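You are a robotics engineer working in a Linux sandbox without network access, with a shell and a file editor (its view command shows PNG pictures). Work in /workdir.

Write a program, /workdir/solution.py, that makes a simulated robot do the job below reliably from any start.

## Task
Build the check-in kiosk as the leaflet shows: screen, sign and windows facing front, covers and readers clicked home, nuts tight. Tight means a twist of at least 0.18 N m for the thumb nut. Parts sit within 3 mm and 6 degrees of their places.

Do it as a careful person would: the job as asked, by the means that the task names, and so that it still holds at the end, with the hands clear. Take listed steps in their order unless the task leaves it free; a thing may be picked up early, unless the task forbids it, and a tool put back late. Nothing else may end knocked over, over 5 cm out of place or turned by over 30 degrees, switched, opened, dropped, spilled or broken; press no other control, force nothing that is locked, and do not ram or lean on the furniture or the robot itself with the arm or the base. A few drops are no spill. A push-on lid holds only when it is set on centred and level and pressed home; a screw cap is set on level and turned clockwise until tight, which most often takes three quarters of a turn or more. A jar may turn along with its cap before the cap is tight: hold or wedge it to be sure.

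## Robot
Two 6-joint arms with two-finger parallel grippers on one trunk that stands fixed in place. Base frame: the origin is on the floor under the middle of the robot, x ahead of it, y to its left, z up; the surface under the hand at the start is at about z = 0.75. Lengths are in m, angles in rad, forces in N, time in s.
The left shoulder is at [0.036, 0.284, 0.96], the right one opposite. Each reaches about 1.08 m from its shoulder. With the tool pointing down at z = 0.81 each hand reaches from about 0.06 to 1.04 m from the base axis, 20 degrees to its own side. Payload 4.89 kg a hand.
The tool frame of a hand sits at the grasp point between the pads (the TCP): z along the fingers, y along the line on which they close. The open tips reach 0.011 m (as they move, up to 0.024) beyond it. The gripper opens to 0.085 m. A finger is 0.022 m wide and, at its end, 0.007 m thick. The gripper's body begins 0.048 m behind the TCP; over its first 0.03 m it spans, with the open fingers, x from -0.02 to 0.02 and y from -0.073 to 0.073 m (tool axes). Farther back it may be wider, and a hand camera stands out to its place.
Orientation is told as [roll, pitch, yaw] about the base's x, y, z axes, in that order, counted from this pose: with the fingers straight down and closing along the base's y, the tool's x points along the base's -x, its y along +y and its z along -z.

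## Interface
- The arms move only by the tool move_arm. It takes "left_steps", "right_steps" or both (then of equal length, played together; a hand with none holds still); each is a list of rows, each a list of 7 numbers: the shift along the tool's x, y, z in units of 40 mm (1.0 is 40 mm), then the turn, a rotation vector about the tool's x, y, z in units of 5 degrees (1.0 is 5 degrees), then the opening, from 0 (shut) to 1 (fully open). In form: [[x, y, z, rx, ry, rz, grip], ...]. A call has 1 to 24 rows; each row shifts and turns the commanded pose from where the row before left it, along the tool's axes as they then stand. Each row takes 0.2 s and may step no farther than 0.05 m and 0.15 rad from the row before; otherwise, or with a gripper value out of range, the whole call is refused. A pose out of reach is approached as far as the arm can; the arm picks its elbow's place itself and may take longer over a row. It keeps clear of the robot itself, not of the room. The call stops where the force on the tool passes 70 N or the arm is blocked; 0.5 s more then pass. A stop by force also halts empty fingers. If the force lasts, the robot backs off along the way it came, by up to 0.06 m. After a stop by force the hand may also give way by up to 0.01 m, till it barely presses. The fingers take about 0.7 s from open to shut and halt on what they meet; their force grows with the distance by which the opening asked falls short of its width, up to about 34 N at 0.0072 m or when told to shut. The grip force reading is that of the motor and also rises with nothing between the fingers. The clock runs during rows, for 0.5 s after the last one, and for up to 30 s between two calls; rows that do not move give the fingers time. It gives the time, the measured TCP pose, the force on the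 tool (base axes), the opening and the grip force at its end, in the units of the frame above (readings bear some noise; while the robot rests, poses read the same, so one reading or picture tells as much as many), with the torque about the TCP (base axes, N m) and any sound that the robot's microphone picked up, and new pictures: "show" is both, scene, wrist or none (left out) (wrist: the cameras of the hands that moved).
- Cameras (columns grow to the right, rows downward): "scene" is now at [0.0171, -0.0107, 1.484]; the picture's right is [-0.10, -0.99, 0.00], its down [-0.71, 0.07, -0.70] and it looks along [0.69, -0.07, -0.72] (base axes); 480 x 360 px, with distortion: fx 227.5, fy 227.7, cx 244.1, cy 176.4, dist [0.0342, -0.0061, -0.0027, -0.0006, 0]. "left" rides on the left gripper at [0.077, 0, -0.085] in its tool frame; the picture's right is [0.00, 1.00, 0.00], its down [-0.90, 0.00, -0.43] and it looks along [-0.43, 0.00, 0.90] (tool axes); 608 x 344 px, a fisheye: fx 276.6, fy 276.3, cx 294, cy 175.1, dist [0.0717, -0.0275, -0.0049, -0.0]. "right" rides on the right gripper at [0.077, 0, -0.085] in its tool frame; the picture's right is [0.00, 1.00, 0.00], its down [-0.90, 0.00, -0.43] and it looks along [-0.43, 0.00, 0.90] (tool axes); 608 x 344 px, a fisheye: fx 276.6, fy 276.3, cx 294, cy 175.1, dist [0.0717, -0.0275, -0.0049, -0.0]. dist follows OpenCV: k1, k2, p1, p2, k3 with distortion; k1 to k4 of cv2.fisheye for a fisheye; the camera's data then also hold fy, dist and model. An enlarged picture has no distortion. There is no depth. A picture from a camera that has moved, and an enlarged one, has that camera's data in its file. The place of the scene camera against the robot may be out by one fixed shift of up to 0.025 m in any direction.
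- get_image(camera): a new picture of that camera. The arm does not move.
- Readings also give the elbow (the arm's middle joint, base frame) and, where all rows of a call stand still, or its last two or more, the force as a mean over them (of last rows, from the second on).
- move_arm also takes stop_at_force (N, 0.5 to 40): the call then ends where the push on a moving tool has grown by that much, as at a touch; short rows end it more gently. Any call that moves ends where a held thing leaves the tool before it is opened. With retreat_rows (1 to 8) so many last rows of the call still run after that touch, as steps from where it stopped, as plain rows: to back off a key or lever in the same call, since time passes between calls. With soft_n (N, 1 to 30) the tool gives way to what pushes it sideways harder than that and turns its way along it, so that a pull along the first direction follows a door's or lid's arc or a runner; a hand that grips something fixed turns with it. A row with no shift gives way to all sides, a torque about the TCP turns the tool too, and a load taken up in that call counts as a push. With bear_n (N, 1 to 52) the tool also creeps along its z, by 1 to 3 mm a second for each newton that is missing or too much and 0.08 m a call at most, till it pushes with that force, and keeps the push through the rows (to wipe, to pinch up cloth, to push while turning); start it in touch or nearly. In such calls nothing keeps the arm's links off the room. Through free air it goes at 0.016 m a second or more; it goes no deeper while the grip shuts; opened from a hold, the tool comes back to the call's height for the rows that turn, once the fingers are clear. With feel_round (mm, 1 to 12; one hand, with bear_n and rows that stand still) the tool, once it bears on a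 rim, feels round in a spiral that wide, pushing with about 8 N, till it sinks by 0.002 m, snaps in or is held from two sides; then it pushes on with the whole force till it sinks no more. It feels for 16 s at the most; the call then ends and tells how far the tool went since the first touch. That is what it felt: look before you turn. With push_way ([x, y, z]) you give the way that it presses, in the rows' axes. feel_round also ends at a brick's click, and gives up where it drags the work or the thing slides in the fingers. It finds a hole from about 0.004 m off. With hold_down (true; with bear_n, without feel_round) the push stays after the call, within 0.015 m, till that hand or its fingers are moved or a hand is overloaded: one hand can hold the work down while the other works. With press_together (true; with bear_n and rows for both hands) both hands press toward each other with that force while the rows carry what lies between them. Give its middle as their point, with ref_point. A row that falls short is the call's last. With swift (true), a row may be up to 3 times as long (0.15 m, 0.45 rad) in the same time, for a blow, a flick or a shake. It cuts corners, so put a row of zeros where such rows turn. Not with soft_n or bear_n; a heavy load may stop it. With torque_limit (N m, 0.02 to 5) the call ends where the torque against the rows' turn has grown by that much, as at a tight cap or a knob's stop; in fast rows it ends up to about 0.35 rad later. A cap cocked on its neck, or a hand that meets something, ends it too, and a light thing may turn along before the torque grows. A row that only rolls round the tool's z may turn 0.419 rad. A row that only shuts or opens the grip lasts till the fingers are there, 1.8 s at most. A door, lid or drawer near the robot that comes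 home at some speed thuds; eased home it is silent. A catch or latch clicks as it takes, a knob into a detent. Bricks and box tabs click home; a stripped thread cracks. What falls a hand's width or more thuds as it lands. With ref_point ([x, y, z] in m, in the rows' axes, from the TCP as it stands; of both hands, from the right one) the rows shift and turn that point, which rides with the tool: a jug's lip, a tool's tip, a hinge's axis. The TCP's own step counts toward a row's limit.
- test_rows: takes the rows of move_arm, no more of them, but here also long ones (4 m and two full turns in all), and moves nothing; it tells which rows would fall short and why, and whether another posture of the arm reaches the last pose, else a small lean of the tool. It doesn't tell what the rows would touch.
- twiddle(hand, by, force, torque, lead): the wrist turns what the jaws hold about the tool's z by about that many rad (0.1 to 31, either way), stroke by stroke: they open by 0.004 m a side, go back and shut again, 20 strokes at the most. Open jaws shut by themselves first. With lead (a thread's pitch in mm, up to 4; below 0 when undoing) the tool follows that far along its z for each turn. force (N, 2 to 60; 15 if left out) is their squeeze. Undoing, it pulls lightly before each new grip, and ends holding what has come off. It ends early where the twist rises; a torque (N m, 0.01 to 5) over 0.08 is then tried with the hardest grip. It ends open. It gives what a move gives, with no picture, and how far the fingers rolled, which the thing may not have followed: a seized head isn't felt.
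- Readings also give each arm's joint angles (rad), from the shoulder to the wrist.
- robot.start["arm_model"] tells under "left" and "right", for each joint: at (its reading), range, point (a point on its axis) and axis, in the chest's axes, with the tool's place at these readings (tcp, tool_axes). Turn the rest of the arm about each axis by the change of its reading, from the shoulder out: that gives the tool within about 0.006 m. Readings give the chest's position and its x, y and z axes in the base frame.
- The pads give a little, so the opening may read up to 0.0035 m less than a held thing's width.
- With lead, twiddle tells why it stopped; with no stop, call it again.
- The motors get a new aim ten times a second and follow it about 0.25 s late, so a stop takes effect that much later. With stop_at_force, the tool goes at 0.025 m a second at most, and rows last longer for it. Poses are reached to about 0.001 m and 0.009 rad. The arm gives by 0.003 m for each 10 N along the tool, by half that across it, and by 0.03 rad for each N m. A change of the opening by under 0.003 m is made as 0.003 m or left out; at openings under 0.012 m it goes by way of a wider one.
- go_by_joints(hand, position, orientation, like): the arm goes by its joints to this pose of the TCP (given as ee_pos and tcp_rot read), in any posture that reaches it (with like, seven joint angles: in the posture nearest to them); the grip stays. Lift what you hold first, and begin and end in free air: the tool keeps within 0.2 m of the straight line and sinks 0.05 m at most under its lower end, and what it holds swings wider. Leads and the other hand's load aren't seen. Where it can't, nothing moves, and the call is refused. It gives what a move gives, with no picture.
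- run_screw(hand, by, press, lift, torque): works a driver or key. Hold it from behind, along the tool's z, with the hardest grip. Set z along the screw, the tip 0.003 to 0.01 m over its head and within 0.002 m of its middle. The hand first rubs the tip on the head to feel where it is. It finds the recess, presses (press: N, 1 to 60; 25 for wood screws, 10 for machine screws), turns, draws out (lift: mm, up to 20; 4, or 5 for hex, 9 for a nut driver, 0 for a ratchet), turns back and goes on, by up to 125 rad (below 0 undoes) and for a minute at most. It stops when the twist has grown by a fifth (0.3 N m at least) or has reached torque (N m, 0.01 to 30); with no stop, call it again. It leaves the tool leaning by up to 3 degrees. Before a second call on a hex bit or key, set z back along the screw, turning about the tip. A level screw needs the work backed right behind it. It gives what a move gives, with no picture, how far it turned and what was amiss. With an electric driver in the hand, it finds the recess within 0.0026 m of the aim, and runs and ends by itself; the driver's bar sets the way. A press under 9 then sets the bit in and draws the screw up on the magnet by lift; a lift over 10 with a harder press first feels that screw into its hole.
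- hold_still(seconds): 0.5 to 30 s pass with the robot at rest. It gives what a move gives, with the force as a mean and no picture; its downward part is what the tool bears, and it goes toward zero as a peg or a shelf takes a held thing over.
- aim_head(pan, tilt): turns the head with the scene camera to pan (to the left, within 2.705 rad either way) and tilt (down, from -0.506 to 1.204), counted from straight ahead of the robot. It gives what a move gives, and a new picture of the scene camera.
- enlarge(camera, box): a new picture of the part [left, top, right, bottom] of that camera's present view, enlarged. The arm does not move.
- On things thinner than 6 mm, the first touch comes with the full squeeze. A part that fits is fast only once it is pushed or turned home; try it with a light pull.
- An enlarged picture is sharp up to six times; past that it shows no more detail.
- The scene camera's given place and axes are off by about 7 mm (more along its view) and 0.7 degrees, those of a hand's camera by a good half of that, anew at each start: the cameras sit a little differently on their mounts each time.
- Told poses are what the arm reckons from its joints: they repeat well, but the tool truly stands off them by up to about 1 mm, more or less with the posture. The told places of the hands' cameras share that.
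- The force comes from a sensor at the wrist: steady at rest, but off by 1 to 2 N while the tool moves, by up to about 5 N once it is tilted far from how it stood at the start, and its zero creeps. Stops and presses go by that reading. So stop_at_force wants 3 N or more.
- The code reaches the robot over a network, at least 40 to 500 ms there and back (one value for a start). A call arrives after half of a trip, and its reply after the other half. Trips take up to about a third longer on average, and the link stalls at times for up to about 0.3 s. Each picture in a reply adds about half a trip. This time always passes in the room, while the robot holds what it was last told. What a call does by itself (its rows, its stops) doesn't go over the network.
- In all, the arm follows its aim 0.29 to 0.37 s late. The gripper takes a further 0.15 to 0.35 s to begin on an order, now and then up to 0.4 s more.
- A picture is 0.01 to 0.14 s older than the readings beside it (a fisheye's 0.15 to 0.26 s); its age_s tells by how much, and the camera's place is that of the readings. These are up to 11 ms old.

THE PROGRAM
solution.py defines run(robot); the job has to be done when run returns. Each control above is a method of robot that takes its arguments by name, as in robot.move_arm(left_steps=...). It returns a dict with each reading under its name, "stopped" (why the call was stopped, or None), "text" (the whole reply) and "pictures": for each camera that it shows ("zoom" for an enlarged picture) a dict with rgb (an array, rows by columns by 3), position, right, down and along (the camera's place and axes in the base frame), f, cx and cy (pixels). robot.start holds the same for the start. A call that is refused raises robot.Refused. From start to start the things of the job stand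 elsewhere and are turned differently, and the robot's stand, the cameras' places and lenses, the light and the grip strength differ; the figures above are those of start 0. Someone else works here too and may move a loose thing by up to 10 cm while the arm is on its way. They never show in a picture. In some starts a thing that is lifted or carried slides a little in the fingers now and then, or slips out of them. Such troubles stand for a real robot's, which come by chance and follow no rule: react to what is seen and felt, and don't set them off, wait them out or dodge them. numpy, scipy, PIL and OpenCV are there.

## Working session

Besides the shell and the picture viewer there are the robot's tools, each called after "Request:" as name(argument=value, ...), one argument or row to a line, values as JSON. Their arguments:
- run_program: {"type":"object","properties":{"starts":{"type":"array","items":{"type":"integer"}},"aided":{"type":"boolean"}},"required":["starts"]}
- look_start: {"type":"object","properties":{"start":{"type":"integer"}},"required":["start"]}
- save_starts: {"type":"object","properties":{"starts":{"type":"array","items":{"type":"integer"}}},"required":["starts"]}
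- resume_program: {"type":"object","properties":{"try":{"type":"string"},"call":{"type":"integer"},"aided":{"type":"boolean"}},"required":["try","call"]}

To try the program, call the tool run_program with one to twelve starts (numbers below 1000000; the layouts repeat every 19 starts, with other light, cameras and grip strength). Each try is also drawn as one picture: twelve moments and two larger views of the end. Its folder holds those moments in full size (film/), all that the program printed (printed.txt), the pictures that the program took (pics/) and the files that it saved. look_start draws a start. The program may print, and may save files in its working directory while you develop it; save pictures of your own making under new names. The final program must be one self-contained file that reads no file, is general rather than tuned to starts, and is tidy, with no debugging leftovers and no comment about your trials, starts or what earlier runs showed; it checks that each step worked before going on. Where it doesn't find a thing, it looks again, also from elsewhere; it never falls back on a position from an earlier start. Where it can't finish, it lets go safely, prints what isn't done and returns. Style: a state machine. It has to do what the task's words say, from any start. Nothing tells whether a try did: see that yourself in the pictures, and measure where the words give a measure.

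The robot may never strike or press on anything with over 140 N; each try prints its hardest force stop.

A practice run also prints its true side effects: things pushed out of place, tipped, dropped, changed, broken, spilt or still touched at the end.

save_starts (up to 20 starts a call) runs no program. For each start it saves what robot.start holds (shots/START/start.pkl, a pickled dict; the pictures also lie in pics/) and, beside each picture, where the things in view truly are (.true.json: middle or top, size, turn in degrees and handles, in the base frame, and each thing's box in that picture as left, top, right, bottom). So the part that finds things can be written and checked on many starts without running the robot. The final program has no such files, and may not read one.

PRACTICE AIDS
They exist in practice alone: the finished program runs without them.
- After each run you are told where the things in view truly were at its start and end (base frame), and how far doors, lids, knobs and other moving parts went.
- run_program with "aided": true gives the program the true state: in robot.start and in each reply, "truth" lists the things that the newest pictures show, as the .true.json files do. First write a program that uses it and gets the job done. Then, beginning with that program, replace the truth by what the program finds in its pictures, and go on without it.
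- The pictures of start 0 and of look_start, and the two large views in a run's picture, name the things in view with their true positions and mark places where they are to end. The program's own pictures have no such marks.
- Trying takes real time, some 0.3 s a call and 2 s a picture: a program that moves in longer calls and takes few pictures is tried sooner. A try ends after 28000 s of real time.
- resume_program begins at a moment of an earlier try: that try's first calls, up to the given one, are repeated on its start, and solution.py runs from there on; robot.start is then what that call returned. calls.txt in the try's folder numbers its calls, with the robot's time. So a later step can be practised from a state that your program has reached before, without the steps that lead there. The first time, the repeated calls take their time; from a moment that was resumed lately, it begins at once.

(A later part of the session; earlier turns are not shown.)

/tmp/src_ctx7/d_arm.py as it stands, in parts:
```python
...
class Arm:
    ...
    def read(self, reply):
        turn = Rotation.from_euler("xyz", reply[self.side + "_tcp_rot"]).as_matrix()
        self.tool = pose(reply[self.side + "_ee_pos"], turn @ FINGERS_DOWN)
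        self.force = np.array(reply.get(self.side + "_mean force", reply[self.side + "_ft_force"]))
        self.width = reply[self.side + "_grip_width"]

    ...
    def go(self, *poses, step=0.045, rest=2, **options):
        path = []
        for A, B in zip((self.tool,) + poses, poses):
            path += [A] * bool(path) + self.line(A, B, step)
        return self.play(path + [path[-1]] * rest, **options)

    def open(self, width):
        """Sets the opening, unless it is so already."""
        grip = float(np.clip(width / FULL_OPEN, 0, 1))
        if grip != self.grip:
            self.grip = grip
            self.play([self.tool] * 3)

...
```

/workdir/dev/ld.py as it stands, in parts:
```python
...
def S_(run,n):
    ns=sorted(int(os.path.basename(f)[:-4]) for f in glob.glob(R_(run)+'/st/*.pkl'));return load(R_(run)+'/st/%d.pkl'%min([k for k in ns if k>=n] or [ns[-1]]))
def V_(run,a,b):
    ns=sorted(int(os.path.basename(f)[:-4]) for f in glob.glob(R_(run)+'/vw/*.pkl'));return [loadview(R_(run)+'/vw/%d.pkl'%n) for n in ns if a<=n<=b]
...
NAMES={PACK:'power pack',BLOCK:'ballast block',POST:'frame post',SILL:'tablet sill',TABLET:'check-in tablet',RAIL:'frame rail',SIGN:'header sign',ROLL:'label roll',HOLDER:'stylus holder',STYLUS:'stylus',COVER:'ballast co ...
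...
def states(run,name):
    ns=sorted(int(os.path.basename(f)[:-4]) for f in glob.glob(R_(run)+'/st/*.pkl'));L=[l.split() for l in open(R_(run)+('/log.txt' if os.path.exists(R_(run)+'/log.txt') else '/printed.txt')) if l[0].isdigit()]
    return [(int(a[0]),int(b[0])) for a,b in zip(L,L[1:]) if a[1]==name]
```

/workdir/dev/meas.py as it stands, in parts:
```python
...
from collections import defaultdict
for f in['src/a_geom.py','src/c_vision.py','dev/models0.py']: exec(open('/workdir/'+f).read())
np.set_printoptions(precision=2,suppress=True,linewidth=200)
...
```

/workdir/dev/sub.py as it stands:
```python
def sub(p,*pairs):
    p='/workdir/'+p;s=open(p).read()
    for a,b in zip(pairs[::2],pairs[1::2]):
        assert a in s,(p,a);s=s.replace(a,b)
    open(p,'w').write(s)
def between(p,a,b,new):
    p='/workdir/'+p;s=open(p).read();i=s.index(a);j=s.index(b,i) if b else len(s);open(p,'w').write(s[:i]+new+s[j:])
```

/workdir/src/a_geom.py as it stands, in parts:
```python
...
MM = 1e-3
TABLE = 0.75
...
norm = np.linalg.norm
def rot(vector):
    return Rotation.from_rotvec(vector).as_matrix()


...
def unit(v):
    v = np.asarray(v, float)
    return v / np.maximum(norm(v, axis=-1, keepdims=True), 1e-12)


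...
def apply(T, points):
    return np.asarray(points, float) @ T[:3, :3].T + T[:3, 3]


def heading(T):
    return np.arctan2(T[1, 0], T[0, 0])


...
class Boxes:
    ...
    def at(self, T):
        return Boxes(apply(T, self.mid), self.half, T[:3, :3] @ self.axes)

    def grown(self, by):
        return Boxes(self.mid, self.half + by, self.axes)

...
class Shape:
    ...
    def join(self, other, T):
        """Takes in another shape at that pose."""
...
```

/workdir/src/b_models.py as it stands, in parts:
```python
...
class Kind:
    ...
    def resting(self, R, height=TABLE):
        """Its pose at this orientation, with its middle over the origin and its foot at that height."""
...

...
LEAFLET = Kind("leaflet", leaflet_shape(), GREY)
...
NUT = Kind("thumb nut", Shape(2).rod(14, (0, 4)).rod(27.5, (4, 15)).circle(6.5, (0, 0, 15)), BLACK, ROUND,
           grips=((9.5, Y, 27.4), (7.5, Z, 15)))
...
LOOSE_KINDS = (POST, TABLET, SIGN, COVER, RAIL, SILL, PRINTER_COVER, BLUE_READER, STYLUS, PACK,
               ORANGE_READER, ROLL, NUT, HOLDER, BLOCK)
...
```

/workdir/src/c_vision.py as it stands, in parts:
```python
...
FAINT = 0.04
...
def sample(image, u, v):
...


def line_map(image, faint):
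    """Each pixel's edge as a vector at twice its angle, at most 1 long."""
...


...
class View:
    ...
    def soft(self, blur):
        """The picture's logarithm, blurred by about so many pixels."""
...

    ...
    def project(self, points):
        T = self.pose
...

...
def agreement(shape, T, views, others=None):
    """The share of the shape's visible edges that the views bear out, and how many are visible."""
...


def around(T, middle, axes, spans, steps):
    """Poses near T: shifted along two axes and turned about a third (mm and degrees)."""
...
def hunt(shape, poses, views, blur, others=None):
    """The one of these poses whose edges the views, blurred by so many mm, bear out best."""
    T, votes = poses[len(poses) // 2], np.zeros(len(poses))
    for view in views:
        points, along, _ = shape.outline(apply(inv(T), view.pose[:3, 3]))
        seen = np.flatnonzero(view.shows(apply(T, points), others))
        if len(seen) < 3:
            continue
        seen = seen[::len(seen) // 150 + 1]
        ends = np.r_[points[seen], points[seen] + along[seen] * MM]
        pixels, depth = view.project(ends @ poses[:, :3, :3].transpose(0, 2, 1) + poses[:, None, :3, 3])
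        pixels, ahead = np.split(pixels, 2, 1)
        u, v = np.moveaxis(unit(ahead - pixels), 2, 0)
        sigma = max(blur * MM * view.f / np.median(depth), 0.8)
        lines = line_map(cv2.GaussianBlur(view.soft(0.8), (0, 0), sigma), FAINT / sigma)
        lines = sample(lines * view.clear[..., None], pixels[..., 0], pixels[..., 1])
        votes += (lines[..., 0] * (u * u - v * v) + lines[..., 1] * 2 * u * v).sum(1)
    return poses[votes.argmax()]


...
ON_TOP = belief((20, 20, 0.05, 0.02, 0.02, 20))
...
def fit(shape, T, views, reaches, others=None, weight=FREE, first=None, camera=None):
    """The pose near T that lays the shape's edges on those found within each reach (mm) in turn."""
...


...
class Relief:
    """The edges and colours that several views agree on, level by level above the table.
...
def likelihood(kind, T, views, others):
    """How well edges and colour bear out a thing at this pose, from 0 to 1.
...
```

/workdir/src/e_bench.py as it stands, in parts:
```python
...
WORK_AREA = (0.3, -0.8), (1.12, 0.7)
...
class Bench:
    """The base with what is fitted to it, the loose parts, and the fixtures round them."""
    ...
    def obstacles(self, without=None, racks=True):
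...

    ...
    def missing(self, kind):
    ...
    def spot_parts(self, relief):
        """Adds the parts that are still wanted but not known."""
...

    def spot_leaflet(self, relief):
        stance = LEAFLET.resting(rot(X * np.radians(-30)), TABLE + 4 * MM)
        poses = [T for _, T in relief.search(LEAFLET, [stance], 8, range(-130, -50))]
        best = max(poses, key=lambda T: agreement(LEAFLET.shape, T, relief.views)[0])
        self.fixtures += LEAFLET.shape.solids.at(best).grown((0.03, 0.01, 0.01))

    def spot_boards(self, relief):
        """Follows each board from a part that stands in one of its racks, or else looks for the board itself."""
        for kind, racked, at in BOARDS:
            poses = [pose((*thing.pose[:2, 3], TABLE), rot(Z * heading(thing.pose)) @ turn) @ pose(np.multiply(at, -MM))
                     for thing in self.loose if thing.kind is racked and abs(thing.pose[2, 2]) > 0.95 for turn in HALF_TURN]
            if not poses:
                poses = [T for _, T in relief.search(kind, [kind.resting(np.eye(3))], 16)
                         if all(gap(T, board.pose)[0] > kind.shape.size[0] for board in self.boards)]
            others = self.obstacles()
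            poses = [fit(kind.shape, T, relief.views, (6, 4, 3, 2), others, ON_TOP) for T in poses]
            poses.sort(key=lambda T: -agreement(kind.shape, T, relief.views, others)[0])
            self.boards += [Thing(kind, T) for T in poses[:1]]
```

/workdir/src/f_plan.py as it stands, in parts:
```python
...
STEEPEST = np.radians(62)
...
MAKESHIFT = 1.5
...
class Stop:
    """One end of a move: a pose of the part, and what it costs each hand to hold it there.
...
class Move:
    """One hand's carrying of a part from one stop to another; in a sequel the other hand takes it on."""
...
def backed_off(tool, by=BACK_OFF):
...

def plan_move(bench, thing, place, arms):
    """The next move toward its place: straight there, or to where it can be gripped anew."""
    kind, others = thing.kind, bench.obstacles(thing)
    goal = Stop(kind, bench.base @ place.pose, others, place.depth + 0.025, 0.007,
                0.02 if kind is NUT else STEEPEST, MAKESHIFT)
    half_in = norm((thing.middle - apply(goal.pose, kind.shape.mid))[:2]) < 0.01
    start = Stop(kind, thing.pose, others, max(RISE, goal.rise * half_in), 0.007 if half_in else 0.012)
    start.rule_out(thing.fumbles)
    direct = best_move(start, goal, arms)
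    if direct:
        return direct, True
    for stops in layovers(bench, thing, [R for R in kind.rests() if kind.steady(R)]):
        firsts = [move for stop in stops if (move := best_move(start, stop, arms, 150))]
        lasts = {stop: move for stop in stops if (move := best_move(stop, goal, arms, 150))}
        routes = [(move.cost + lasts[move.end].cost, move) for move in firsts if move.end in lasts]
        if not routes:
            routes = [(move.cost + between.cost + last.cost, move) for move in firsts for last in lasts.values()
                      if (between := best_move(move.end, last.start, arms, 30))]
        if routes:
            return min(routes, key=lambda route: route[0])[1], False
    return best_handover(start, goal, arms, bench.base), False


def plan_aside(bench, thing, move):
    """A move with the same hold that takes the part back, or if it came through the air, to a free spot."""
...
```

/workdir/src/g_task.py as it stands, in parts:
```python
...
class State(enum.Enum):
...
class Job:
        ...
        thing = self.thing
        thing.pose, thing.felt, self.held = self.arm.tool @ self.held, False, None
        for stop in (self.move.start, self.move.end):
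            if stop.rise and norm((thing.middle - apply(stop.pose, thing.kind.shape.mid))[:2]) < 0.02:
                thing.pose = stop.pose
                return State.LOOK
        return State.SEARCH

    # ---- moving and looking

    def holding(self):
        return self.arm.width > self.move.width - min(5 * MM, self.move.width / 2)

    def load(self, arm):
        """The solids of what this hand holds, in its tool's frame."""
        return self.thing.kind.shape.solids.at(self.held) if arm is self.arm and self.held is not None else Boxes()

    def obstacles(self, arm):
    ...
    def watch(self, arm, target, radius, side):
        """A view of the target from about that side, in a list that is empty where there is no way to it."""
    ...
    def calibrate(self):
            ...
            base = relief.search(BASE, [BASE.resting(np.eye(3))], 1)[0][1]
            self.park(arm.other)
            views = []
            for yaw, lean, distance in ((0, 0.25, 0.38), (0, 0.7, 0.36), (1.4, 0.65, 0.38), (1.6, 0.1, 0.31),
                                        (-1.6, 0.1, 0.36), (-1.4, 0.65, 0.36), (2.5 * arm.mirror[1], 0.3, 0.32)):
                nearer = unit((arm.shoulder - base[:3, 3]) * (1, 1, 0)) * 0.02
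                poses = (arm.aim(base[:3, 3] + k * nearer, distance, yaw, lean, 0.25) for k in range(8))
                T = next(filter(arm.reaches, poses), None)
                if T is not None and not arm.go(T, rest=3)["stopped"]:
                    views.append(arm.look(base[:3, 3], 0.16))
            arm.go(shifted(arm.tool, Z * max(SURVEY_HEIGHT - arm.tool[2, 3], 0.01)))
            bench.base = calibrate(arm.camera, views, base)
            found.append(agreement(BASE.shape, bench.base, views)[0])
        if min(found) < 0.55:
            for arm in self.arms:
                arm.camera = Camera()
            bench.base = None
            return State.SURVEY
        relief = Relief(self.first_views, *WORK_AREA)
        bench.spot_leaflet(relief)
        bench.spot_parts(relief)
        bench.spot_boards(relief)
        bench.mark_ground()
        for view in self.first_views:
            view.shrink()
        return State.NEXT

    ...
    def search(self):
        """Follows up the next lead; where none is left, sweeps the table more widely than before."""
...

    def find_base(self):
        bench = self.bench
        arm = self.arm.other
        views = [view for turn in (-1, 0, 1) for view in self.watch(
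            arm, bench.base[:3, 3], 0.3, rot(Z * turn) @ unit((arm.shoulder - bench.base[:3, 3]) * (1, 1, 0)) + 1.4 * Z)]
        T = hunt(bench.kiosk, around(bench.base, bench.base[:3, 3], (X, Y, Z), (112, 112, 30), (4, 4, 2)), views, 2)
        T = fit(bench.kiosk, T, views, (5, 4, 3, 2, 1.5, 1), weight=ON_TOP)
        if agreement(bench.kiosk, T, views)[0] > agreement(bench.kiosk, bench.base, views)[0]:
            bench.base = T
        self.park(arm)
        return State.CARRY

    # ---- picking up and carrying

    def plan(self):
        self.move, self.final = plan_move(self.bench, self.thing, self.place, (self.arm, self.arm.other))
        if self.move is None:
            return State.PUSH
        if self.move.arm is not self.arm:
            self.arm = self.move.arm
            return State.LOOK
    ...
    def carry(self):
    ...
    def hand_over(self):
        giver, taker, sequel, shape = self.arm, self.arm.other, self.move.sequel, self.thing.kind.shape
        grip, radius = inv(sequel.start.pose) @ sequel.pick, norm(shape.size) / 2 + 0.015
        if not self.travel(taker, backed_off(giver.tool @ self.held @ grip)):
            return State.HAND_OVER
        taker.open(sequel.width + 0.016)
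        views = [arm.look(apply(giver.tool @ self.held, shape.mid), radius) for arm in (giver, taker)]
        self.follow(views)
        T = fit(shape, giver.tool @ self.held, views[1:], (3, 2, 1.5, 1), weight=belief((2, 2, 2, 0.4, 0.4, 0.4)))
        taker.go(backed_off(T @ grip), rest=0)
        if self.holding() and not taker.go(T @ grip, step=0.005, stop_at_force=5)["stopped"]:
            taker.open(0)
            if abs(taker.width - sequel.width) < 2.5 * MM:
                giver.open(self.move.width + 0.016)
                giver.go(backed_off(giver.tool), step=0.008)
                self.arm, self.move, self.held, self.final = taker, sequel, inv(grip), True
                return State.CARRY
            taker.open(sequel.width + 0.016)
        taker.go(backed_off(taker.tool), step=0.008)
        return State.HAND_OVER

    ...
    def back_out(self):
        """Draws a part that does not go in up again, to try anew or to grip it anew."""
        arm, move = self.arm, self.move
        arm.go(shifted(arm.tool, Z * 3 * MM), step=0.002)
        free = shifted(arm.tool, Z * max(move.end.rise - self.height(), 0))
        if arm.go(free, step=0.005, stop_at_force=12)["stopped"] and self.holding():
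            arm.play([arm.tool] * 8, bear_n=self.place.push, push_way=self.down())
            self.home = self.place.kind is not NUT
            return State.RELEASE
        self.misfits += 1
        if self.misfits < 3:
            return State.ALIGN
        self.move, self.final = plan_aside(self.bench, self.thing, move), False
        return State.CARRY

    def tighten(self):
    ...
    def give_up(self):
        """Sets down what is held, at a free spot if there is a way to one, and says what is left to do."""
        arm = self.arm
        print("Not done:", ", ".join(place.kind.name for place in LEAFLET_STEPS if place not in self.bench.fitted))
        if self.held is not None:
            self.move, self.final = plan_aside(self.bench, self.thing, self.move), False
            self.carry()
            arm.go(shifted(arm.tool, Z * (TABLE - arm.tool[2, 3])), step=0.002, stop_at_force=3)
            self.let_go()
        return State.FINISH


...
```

View /workdir/v/a.png

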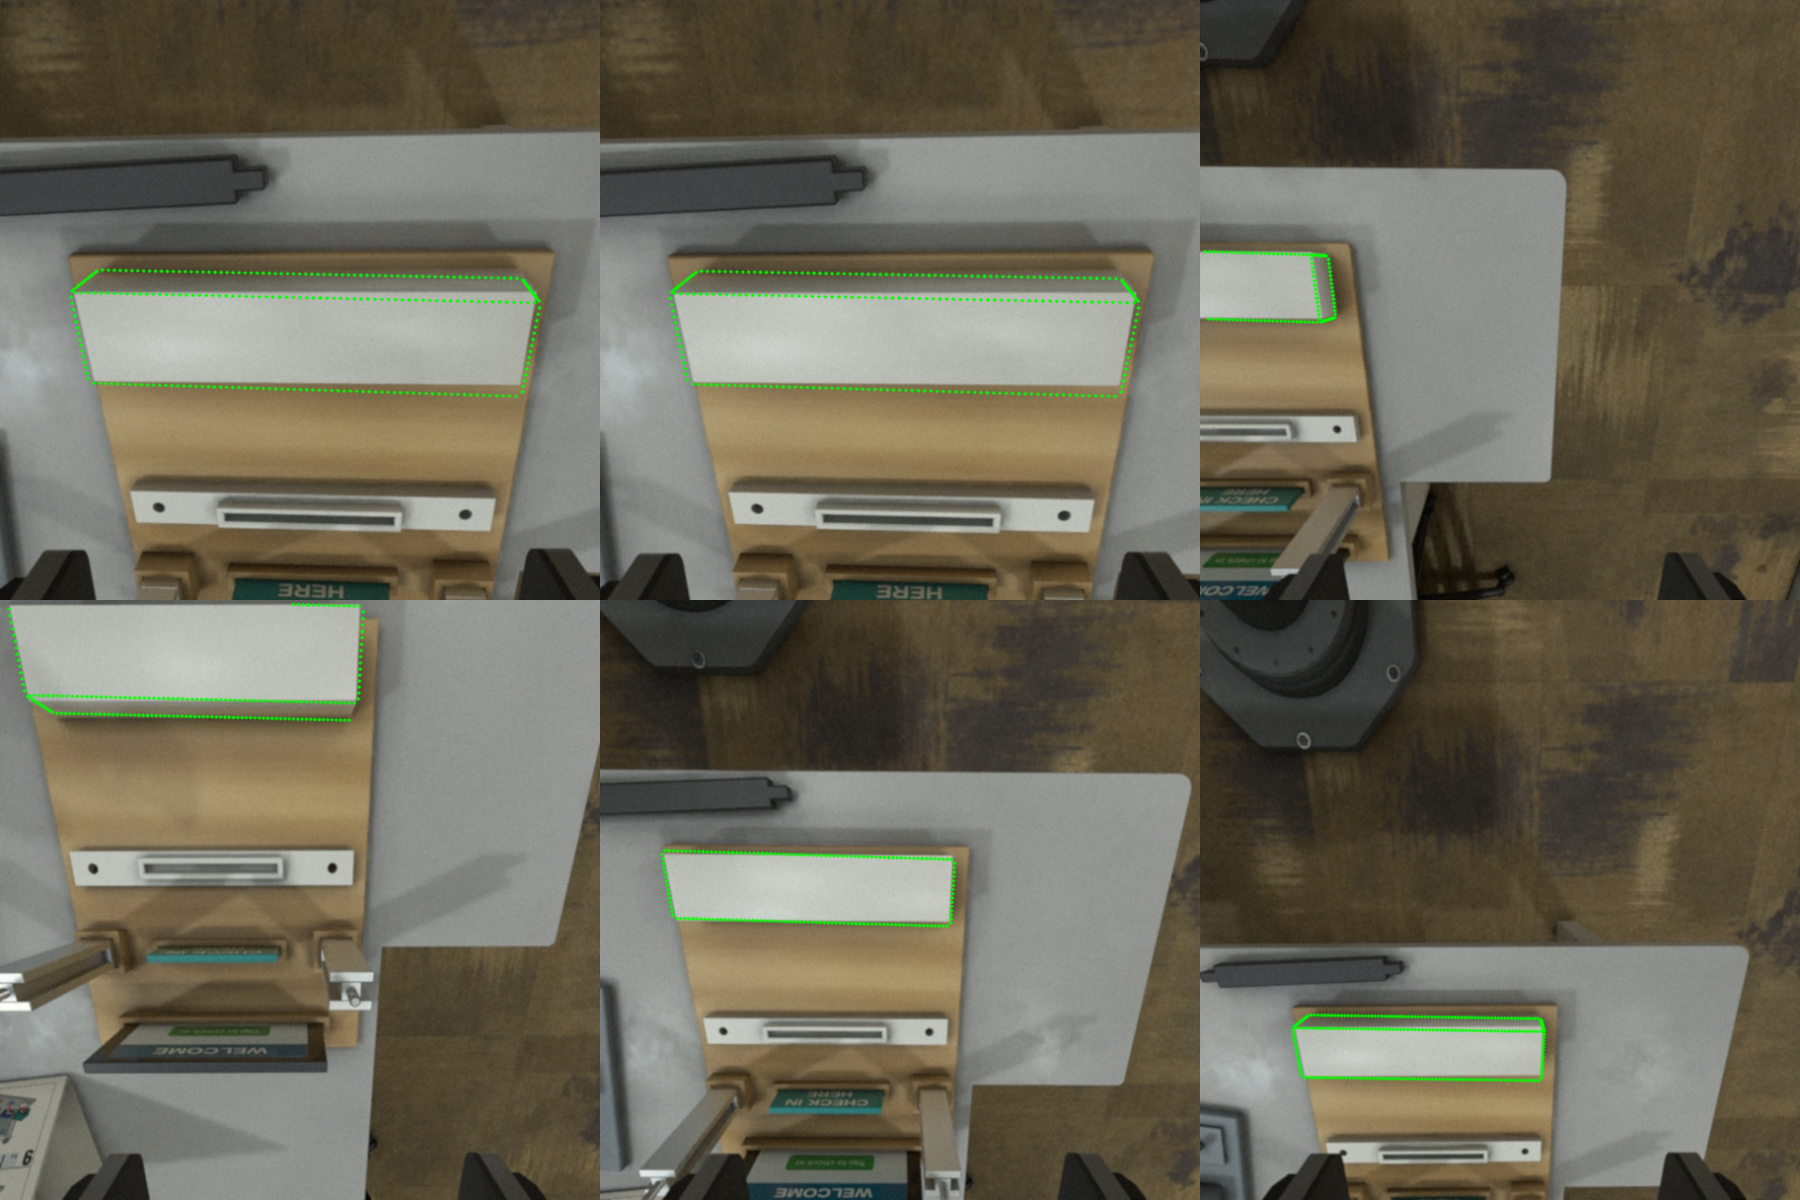

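```bash
cd /workdir && rm -f a.png; cat > dev/t8.py <<'E'
# survey regression: leaflet
exec(open('/workdir/dev/ld.py').read())
RUNS=['021_start11','021_start12','021_start15','021_start16','021_start18','021_start4','021_start5','021_start6','021_start8','021_start9','026_start10','026_start13','026_start14','026_start17','032_start19','032_start20','032_start22','032_start24','032_start27','032_start36']
for run in (sys.argv[1:] or RUNS):
    job,st=S_(run,150);b=job.bench;V=job.first_views;t0=time.time()
    relief=Relief(V,(b.base[0,3]+.1,-.6),(1.25,.6))
    stance = LEAFLET.resting(rot(X * np.radians(-30)), TABLE + 4 * MM)
    c=relief.search(LEAFLET,[stance],12,range(-130,-50))
    c=[(s,fit(LEAFLET.shape,T,V,(12,8,5,3),weight=ON_TOP)) for s,T in c]
    c=sorted([(agreement(LEAFLET.shape,T,V),s,T) for s,T in c],key=lambda e:-e[0][0])
    print(run,b.base[:2,3].round(2),' | '.join('%.2f/%d %d %s %d'%(*a,s,apply(T,LEAFLET.shape.mid)[:2].round(2),np.degrees(heading(T))) for a,s,T in c[:12:3]),'%.0fs'%(time.time()-t0))
E
OMP_NUM_THREADS=1 python dev/t8.py
```

```text
Traceback (most recent call last):
  File "/workdir/dev/t8.py", line 6, in <module>
    relief=Relief(V,(b.base[0,3]+.1,-.6),(1.25,.6))
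                     ~~~~~~^^^^^
TypeError: 'NoneType' object is not subscriptable
```

```bash
cd /workdir && sed -i 's/S_(run,150)/S_(run,175)/' dev/t8.py && sed -i 's/job,st=S_(run,175);b=job.bench/job,st=S_(run,175);b=job.bench\n    if b.base is None: print(run,"no base");continue\n    pass/' dev/t8.py && OMP_NUM_THREADS=1 python dev/t8.py; head -8 runs/021_start11/log.txt
```

```text
021_start11 no base
021_start12 no base
021_start15 [ 0.81 -0.12] 0.57/913 103 [ 1.05 -0.14] -89 | 0.49/951 107 [ 1.05 -0.18] -89 | 0.45/982 97 [ 1.05 -0.21] -89 | 0.42/959 79 [ 1.05 -0.26] -89 2s
021_start16 no base
021_start18 no base
021_start4 no base
021_start5 no base
021_start6 no base
021_start8 no base
021_start9 no base
026_start10 [ 0.6  -0.07] 0.69/1915 131 [ 0.88 -0.1 ] -89 | 0.45/1886 106 [ 0.88 -0.2 ] -89 | 0.42/1928 124 [ 0.88 -0.14] -89 | 0.40/1845 133 [ 0.87 -0.05] -88 3s
026_start13 [ 0.69 -0.04] 0.69/1534 133 [ 0.96 -0.01] -91 | 0.53/1516 124 [ 0.96 -0.04] -92 | 0.49/1520 105 [ 0.96 -0.07] -92 | 0.41/1517 102 [0.96 0.03] -92 3s
026_start14 [ 0.6  -0.12] 0.56/1736 122 [ 0.92 -0.16] -84 | 0.46/1726 117 [ 0.93 -0.19] -83 | 0.43/1717 113 [ 0.91 -0.07] -83 | 0.40/1731 104 [ 0.91 -0.06] -84 3s
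026_start17 [0.75 0.  ] 0.59/1111 110 [ 1.01 -0.04] -98 | 0.46/1077 109 [ 1.01 -0.02] -98 | 0.43/1135 102 [ 1.   -0.07] -98 | 0.40/1156 92 [ 1.   -0.11] -98 2s
032_start19 [ 0.7  -0.13] 0.59/1108 116 [ 1.   -0.16] -87 | 0.49/1121 98 [ 1.   -0.18] -87 | 0.44/1104 110 [ 1.   -0.13] -87 | 0.40/1121 95 [ 1.   -0.22] -87 2s
032_start20 [0.7  0.07] 0.65/1552 119 [0.96 0.05] -83 | 0.47/1622 108 [0.95 0.09] -83 | 0.44/1442 92 [ 0.96 -0.03] -83 | 0.40/1630 101 [0.95 0.15] -83 3s
032_start22 [ 0.74 -0.03] 0.52/1279 89 [ 0.99 -0.05] -83 | 0.40/1164 80 [ 0.99 -0.12] -82 | 0.38/1232 91 [ 0.99 -0.08] -83 | 0.35/1376 79 [0.97 0.04] -82 2s
032_start24 [ 0.68 -0.04] 0.66/1625 132 [ 0.93 -0.01] -86 | 0.48/1612 125 [ 0.93 -0.04] -86 | 0.44/1612 107 [ 0.94 -0.07] -86 | 0.42/1620 105 [ 0.94 -0.11] -86 3s
032_start27 [ 0.61 -0.03] 0.63/1738 120 [ 0.91 -0.07] -100 | 0.47/1757 117 [ 0.92 -0.02] -100 | 0.43/1721 114 [0.92 0.01] -100 | 0.40/1845 104 [ 0.9  -0.14] -100 3s
032_start36 [0.75 0.  ] 0.71/1102 111 [ 1.01 -0.04] -99 | 0.52/1054 114 [ 1.01 -0.02] -98 | 0.49/1139 93 [ 1.   -0.08] -98 | 0.46/1144 108 [ 1.   -0.09] -98 2s
0 SURVEY 
```

```bash
cd /workdir && cat > /tmp/e.py <<'E'
exec(open('/workdir/dev/sub.py').read())
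between('src/e_bench.py','    def spot_leaflet','    def spot_boards','''    def spot_leaflet(self, views):
        """Adds the leaflet, which leans back somewhere behind the base, to the fixtures."""
        shape, stance = LEAFLET.shape, LEAFLET.resting(rot(X * np.radians(-30)), TABLE + 4 * MM)
        relief = Relief(views, (self.base[0, 3] + 0.1, WORK_AREA[0][1]), np.add(WORK_AREA[1], (0.1, 0)))
        poses = [fit(shape, T, views, (12, 8, 5, 3), weight=ON_TOP)
                 for _, T in relief.search(LEAFLET, [stance], 16, range(-130, -50))]
        best = max(poses, key=lambda T: agreement(shape, T, views)[0])
        self.fixtures += shape.solids.at(best).grown((0.03, 0.01, 0.01))

''')
sub('src/g_task.py','''        relief = Relief(self.first_views, *WORK_AREA)
        bench.spot_leaflet(relief)
''','''        bench.spot_leaflet(self.first_views)
        relief = Relief(self.first_views, *WORK_AREA)
''')
sub('src/c_vision.py','''        ends = np.r_[points[seen], points[seen] + along[seen] * MM]
        pixels, depth = view.project(ends @ poses[:, :3, :3].transpose(0, 2, 1) + poses[:, None, :3, 3])
        pixels, ahead = np.split(pixels, 2, 1)
        u, v = np.moveaxis(unit(ahead - pixels), 2, 0)
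        sigma = max(blur * MM * view.f / np.median(depth), 0.8)
        lines = line_map(cv2.GaussianBlur(view.soft(0.8), (0, 0), sigma), FAINT / sigma)
        lines = sample(lines * view.clear[..., None], pixels[..., 0], pixels[..., 1])
        votes += (lines[..., 0] * (u * u - v * v) + lines[..., 1] * 2 * u * v).sum(1)
''','''        ends = np.r_[points[seen], points[seen] + along[seen] * MM]
        sigma = max(blur * MM * view.f / np.median(view.project(apply(T, ends))[1]), 0.8)
        edges = line_map(cv2.GaussianBlur(view.soft(0.8), (0, 0), sigma), FAINT / sigma) * view.clear[..., None]
        for batch in np.array_split(np.arange(len(poses)), len(poses) // 2000 + 1):
            points = ends @ poses[batch, :3, :3].transpose(0, 2, 1) + poses[batch, None, :3, 3]
            pixels, ahead = np.split(view.project(points)[0], 2, 1)
            u, v = np.moveaxis(unit(ahead - pixels), 2, 0)
            lines = sample(edges, pixels[..., 0], pixels[..., 1])
            votes[batch] += (lines[..., 0] * (u * u - v * v) + lines[..., 1] * 2 * u * v).sum(1)
''')
E
python /tmp/e.py
cat > dev/t8.py <<'E'
# survey regression
exec(open('/workdir/dev/ld.py').read())
RUNS=['022_start11','026_start12','021_start15','026_start16','022_start4','022_start5','022_start6','022_start8','022_start9','026_start10','026_start13','026_start14','026_start17','032_start19','032_start20','032_start22','032_start24','032_start27','032_start36']
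a=sys.argv[1:]
for run in (RUNS[int(a[0])::2] if a and len(a[0])==1 else a or RUNS):
    job,st=S_(run,175);V=job.first_views;t0=time.time();b=Bench();b.base=S_(run,int(states(run,'NEXT')[0][0]))[0].bench.base
    truth={t['name']+str(t['centre']):t for v in V for t in v.truth or []}.values()
    b.spot_leaflet(V);relief=Relief(V,*WORK_AREA);b.spot_parts(relief);b.spot_boards(relief)
    out=[]
    for x in b.loose:
        l=likelihood(x.kind,x.pose,V,b.obstacles(x));ts=[t for t in truth if t['name']==NAMES.get(x.kind)]
        e=min([norm(x.middle-t['centre']) for t in ts],default=0)
        if l<.45 or e>.004: out.append('%s %.2f %dmm'%(x.kind.name,l,e*1e3))
    print(run,'leaf',(b.fixtures.mid[1]-b.base[:3,3])[:2].round(2),'missing',[k.name for k in LOOSE_KINDS if b.missing(k)],out,['%.2f'%agreement(x.kind.shape,x.pose,V,b.obstacles(x))[0] for x in b.boards],'%.0fs'%(time.time()-t0),flush=True)
E
(OMP_NUM_THREADS=1 python dev/t8.py 0 > /tmp/o0 2>&1 &  OMP_NUM_THREADS=1 python dev/t8.py 1 > /tmp/o1 2>&1; wait); cat /tmp/o0 /tmp/o1
```

```text
Still running in the background as job /tmp/bash_jobs.1000/1935b5aa3e67 (pid 25014).
```

```bash
cat /tmp/o0 /tmp/o1
```

```text
022_start11 leaf [ 0.29 -0.01] missing [] ['blue reader 0.40 0mm'] ['0.53', '0.50'] 64s
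021_start15 leaf [ 0.24 -0.03] missing [] [] ['0.57', '0.40'] 61s
022_start4 leaf [0.28 0.05] missing [] [] ['0.59', '0.56'] 62s
022_start6 leaf [0.27 0.02] missing [] [] ['0.51', '0.57'] 60s
022_start9 leaf [0.27 0.02] missing [] [] ['0.52', '0.52'] 66s
026_start13 leaf [0.27 0.03] missing [] [] ['0.54', '0.55'] 56s
026_start17 leaf [ 0.25 -0.04] missing [] ['printer cover 0.45 0mm', 'label roll 0.41 1mm'] ['0.52', '0.44'] 58s
032_start20 leaf [ 0.25 -0.02] missing [] [] ['0.49', '0.61'] 64s
032_start24 leaf [0.26 0.03] missing [] [] ['0.53', '0.60'] 64s
032_start36 leaf [ 0.26 -0.03] missing [] [] ['0.55', '0.62'] 62s
026_start12 leaf [ 0.23 -0.01] missing [] [] ['0.46', '0.65'] 64s
026_start16 leaf [0.27 0.01] missing [] [] ['0.56', '0.57'] 63s
022_start5 leaf [0.26 0.04] missing [] ['ballast block 0.39 5mm'] ['0.50', '0.50'] 63s
022_start8 leaf [ 0.3  -0.04] missing [] [] ['0.50', '0.60'] 62s
026_start10 leaf [ 0.28 -0.04] missing [] [] ['0.49', '0.56'] 62s
026_start14 leaf [ 0.32 -0.03] missing ['ballast block'] [] ['0.57', '0.54'] 53s
032_start19 leaf [ 0.3  -0.01] missing [] [] ['0.56', '0.62'] 59s
032_start22 leaf [ 0.24 -0.02] missing [] ['stylus holder 0.42 5mm'] ['0.46', '0.50'] 62s
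032_start27 leaf [ 0.3  -0.04] missing [] [] ['0.49', '0.54'] 65s
```

```bash
cd /workdir && tail -8 runs/032_start19/log.txt; ls runs/032_start19/st | sort -n | tail -3; cat > /tmp/t.py <<'E'
exec(open('/workdir/dev/ld.py').read())
import resource
run='032_start19'
job,st=S_(run,999);bench=job.bench;print(st);views=V_(run,147,160);print(len(views),[t for t in views[-1].truth if 'base' in t['name']][0]['centre'])
t0=time.time()
T = hunt(bench.kiosk, around(bench.base, bench.base[:3, 3], (X, Y, Z), (112, 112, 30), (4, 4, 2)), views, 2)
T = fit(bench.kiosk, T, views, (5, 4, 3, 2, 1.5, 1), weight=ON_TOP)
print(T[:3,3],bench.base[:3,3],agreement(bench.kiosk,T,views),time.time()-t0,resource.getrusage(0).ru_maxrss/1e3)
run='026_start14'
job,st=S_(run,175);V=job.first_views
truth={t['name']+str(t['centre']):t for v in V for t in v.truth or []}.values()
for t in truth:
    if 'block' in t['name'] or 'pack' in t['name']: print(t['name'],t['centre'],t['tilt'],t['yaw'])
E
OMP_NUM_THREADS=1 python /tmp/t.py; grep -v '^ ' runs/026_start14/log.txt | head -50 | cut -c1-150; cat runs/026_start14/printed.txt | cut -c1-600
```

```text
129 LOOK [ 0.1  0.7 -0.7] [-0.  -1.4  0.5]
133 PLAN right cost 0.5 w 28 tilt 0 0 final True
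    136 MOVED kiosk base [0.752, -0.055, 0.772] from [0.702, -0.128, 0.772]
133 APPROACH [ 0.1 -0.2  0.1] [ 0. -0. -0.]
136 GRASP 
139 LIFT 
140 CARRY 
141 ALIGN  base [-0.2 -0.1  0.2] [ 0.   0.  -0.1]
140.pkl
141.pkl
145.pkl
State.FIND_BASE
3 [0.752, -0.055, 0.772]
[ 0.752 -0.054  0.75 ] [ 0.702 -0.128  0.75 ] (np.float64(0.7137187964209994), 1780) 5.0804595947265625 270.524
ballast block [0.541, -0.633, 0.765] 0 94.0
ballast block [0.43, -0.378, 0.769] 27 -128.0
power pack [0.671, -0.312, 0.769] 21 -32.0
0 SURVEY 
68 CALIBRATE 
102 NEXT ==== power pack t=161 real=258 cpu=67
102 LOOK [ 0.5 -0.4 -0.1] [-1.   0.3  0.5]
107 PLAN right cost 0.8 w 62 tilt 20 0 final True
107 APPROACH [-0.1  0.5 -0.5] [0.7 0.4 0.6]
110 GRASP 
114 CARRY 
117 LOOK [-16.6  -9.9  -0.9] [-90.7  17.5  33.1]
122 PLAN right cost 3.8 w 62 tilt 8 60 final True
122 APPROACH [-0.1 -0.2  0.2] [ 0.1 -0.2 -0.2]
126 GRASP 
130 CARRY 
131 ALIGN  base [-0.9 -0.8  0.4] [-0.1 -0.   0.1]
139 ENTER 
141 PRESS 
142 RELEASE 
144 CHECK  base [-0.1  0.4 -0.1] [-0.  -0.  -0.1]
147 NEXT ==== ballast block t=300 real=323 cpu=75
147 LOOK [-1.2  0.6 -0.3] [1.1 1.5 0.1]
152 PLAN right cost 0.5 w 28 tilt 0 0 final True
152 APPROACH [-0.  -0.2 -0.1] [ 0.  0. -0.]
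155 GRASP 
159 CARRY 
162 LOOK [-6.7 27.3  4.6] [11.8 -1.  -5.7]
167 PLAN right cost 0.7 w 28 tilt 4 7 final True
167 APPROACH [ 0.  -0.1  0.2] [-0.2  0.4  0.1]
170 GRASP 
174 CARRY 
176 ALIGN  base [0.7 0.5 0.2] [0.1 0.  0. ]
184 ENTER 
185 PRESS 
187 RELEASE 
189 CHECK  base [-0.1 -0.  -0.2] [ 0. -0. -0.]
192 NEXT ==== ballast block t=407 real=375 cpu=82
192 SEARCH found [ 0.43  -0.378  0.771] up [-0.002  0.483 -0.875]
258 LOOK [ 0.5  0.2 -1.4] [ 0.9  0.3 -0.1]
263 PLAN left cost 1.4 w 28 tilt 28 0 final True
263 LOOK [-1.  -0.1 -0.8] [ 0.7  1.7 -0.6]
268 PLAN left cost 1.1 w 28 tilt 26 0 final True
268 APPROACH [0.2 0.4 0.1] [-0.5 -0.8  0.5]
271 GRASP 
275 CARRY 
278 SEARCH found [ 0.346 -0.216  0.785] up [-0.731  0.682 -0.006]
288 LOOK 
292 SEARCH found [ 0.347 -0.097  0.783] up [-0.74   0.671 -0.038]
312 LOOK 
316 SEARCH 
382 SEARCH found [0.425 0.171 0.787] up [-0.029  0.982 -0.186]
447 LOOK 
Not done: ballast block, ballast cover, post, post, sill, tablet, rail, thumb nut, thumb nut, sign, stylus holder, label roll, orange reader, blue reader, printer cover, stylus
[]
['drop power ', '135 OFF power pack [1.5 1.2 1.7] tilt 178/0', 'drop ballas', '180 OFF ballast block [0.1 0.7 2.6] tilt 0/1', 'drop ballas']
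END t=859 real=679 cpu=160
```

```bash
cd /workdir && cat > /tmp/e.py <<'E'
exec(open('/workdir/dev/sub.py').read())
sub('src/f_plan.py','''def plan_move(bench, thing, place, arms):
    """The next move toward its place: straight there, or to where it can be gripped anew."""
    kind, others = thing.kind, bench.obstacles(thing)
    goal = Stop(kind, bench.base @ place.pose, others, place.depth + 0.025, 0.007,
                0.02 if kind is NUT else STEEPEST, MAKESHIFT)
''','''def seat(bench, thing, place):
    """The stop at which a part is fitted."""
    return Stop(thing.kind, bench.base @ place.pose, bench.obstacles(thing), place.depth + 0.025, 0.007,
                0.02 if thing.kind is NUT else STEEPEST, MAKESHIFT)


def plan_move(bench, thing, place, arms):
    """The next move toward its place: straight there, or to where it can be gripped anew."""
    kind, others, goal = thing.kind, bench.obstacles(thing), seat(bench, thing, place)
''')
between('src/g_task.py','    def find_base','    # ---- picking up','''    def find_base(self):
        """Finds the base where it has been moved to, and sees whether the hold on the part still suits it."""
        bench, helper, move, middle = self.bench, self.arm.other, self.move, self.bench.base[:3, 3]
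        toward = unit((helper.shoulder - middle) * (1, 1, 0))
        views = [view for turn in (-1, 0, 1) for view in self.watch(helper, middle, 0.3, rot(Z * turn) @ toward + 1.4 * Z)]
        T = hunt(bench.kiosk, around(bench.base, middle, (X, Y, Z), (112, 112, 30), (4, 4, 2)), views, 2)
        T = fit(bench.kiosk, T, views, (5, 4, 3, 2, 1.5, 1), weight=ON_TOP)
        bench.base = max((bench.base, T), key=lambda T: agreement(bench.kiosk, T, views)[0])
        self.move = Move(0, self.arm, move.n, move.start, seat(bench, self.thing, self.place))
        return self.set_aside() if self.move.put is None else self.again(State.CARRY)

''')
sub('src/g_task.py','''            return State.CARRY
        return State.ALIGN if self.final''','''            return self.again(State.CARRY)
        return State.ALIGN if self.final''',
'''        self.misfits += 1
        if self.misfits < 3:
            return State.ALIGN
        self.move, self.final = plan_aside(self.bench, self.thing, move), False
        return State.CARRY
''','''        return self.again(State.ALIGN)
''',
'''backed_off(giver.tool @ self.held @ grip)):
            return State.HAND_OVER''','''backed_off(giver.tool @ self.held @ grip)):
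            return self.again(State.HAND_OVER)''',
'''        taker.go(backed_off(taker.tool), step=0.008)
        return State.HAND_OVER''','''        taker.go(backed_off(taker.tool), step=0.008)
        return self.again(State.HAND_OVER)''',
'''            self.move, self.final = plan_aside(self.bench, self.thing, self.move), False
            self.carry()
''','''            self.set_aside()
            self.carry()
''',
'''    # ---- moving and looking
''','''    def again(self, state):
        """Tries a state anew with the part in hand; the third time, the part is set aside instead."""
        self.misfits += 1
        return state if self.misfits % 3 or not self.holding() else self.set_aside()

    def set_aside(self):
        self.move, self.final = plan_aside(self.bench, self.thing, self.move), False
        return State.CARRY

    # ---- moving and looking
''')
sub('src/g_task.py',"            if T is not None","            if T is not None") if 0 else None
E
python /tmp/e.py && ./dev.sh ''
```

```text
(no output)
```

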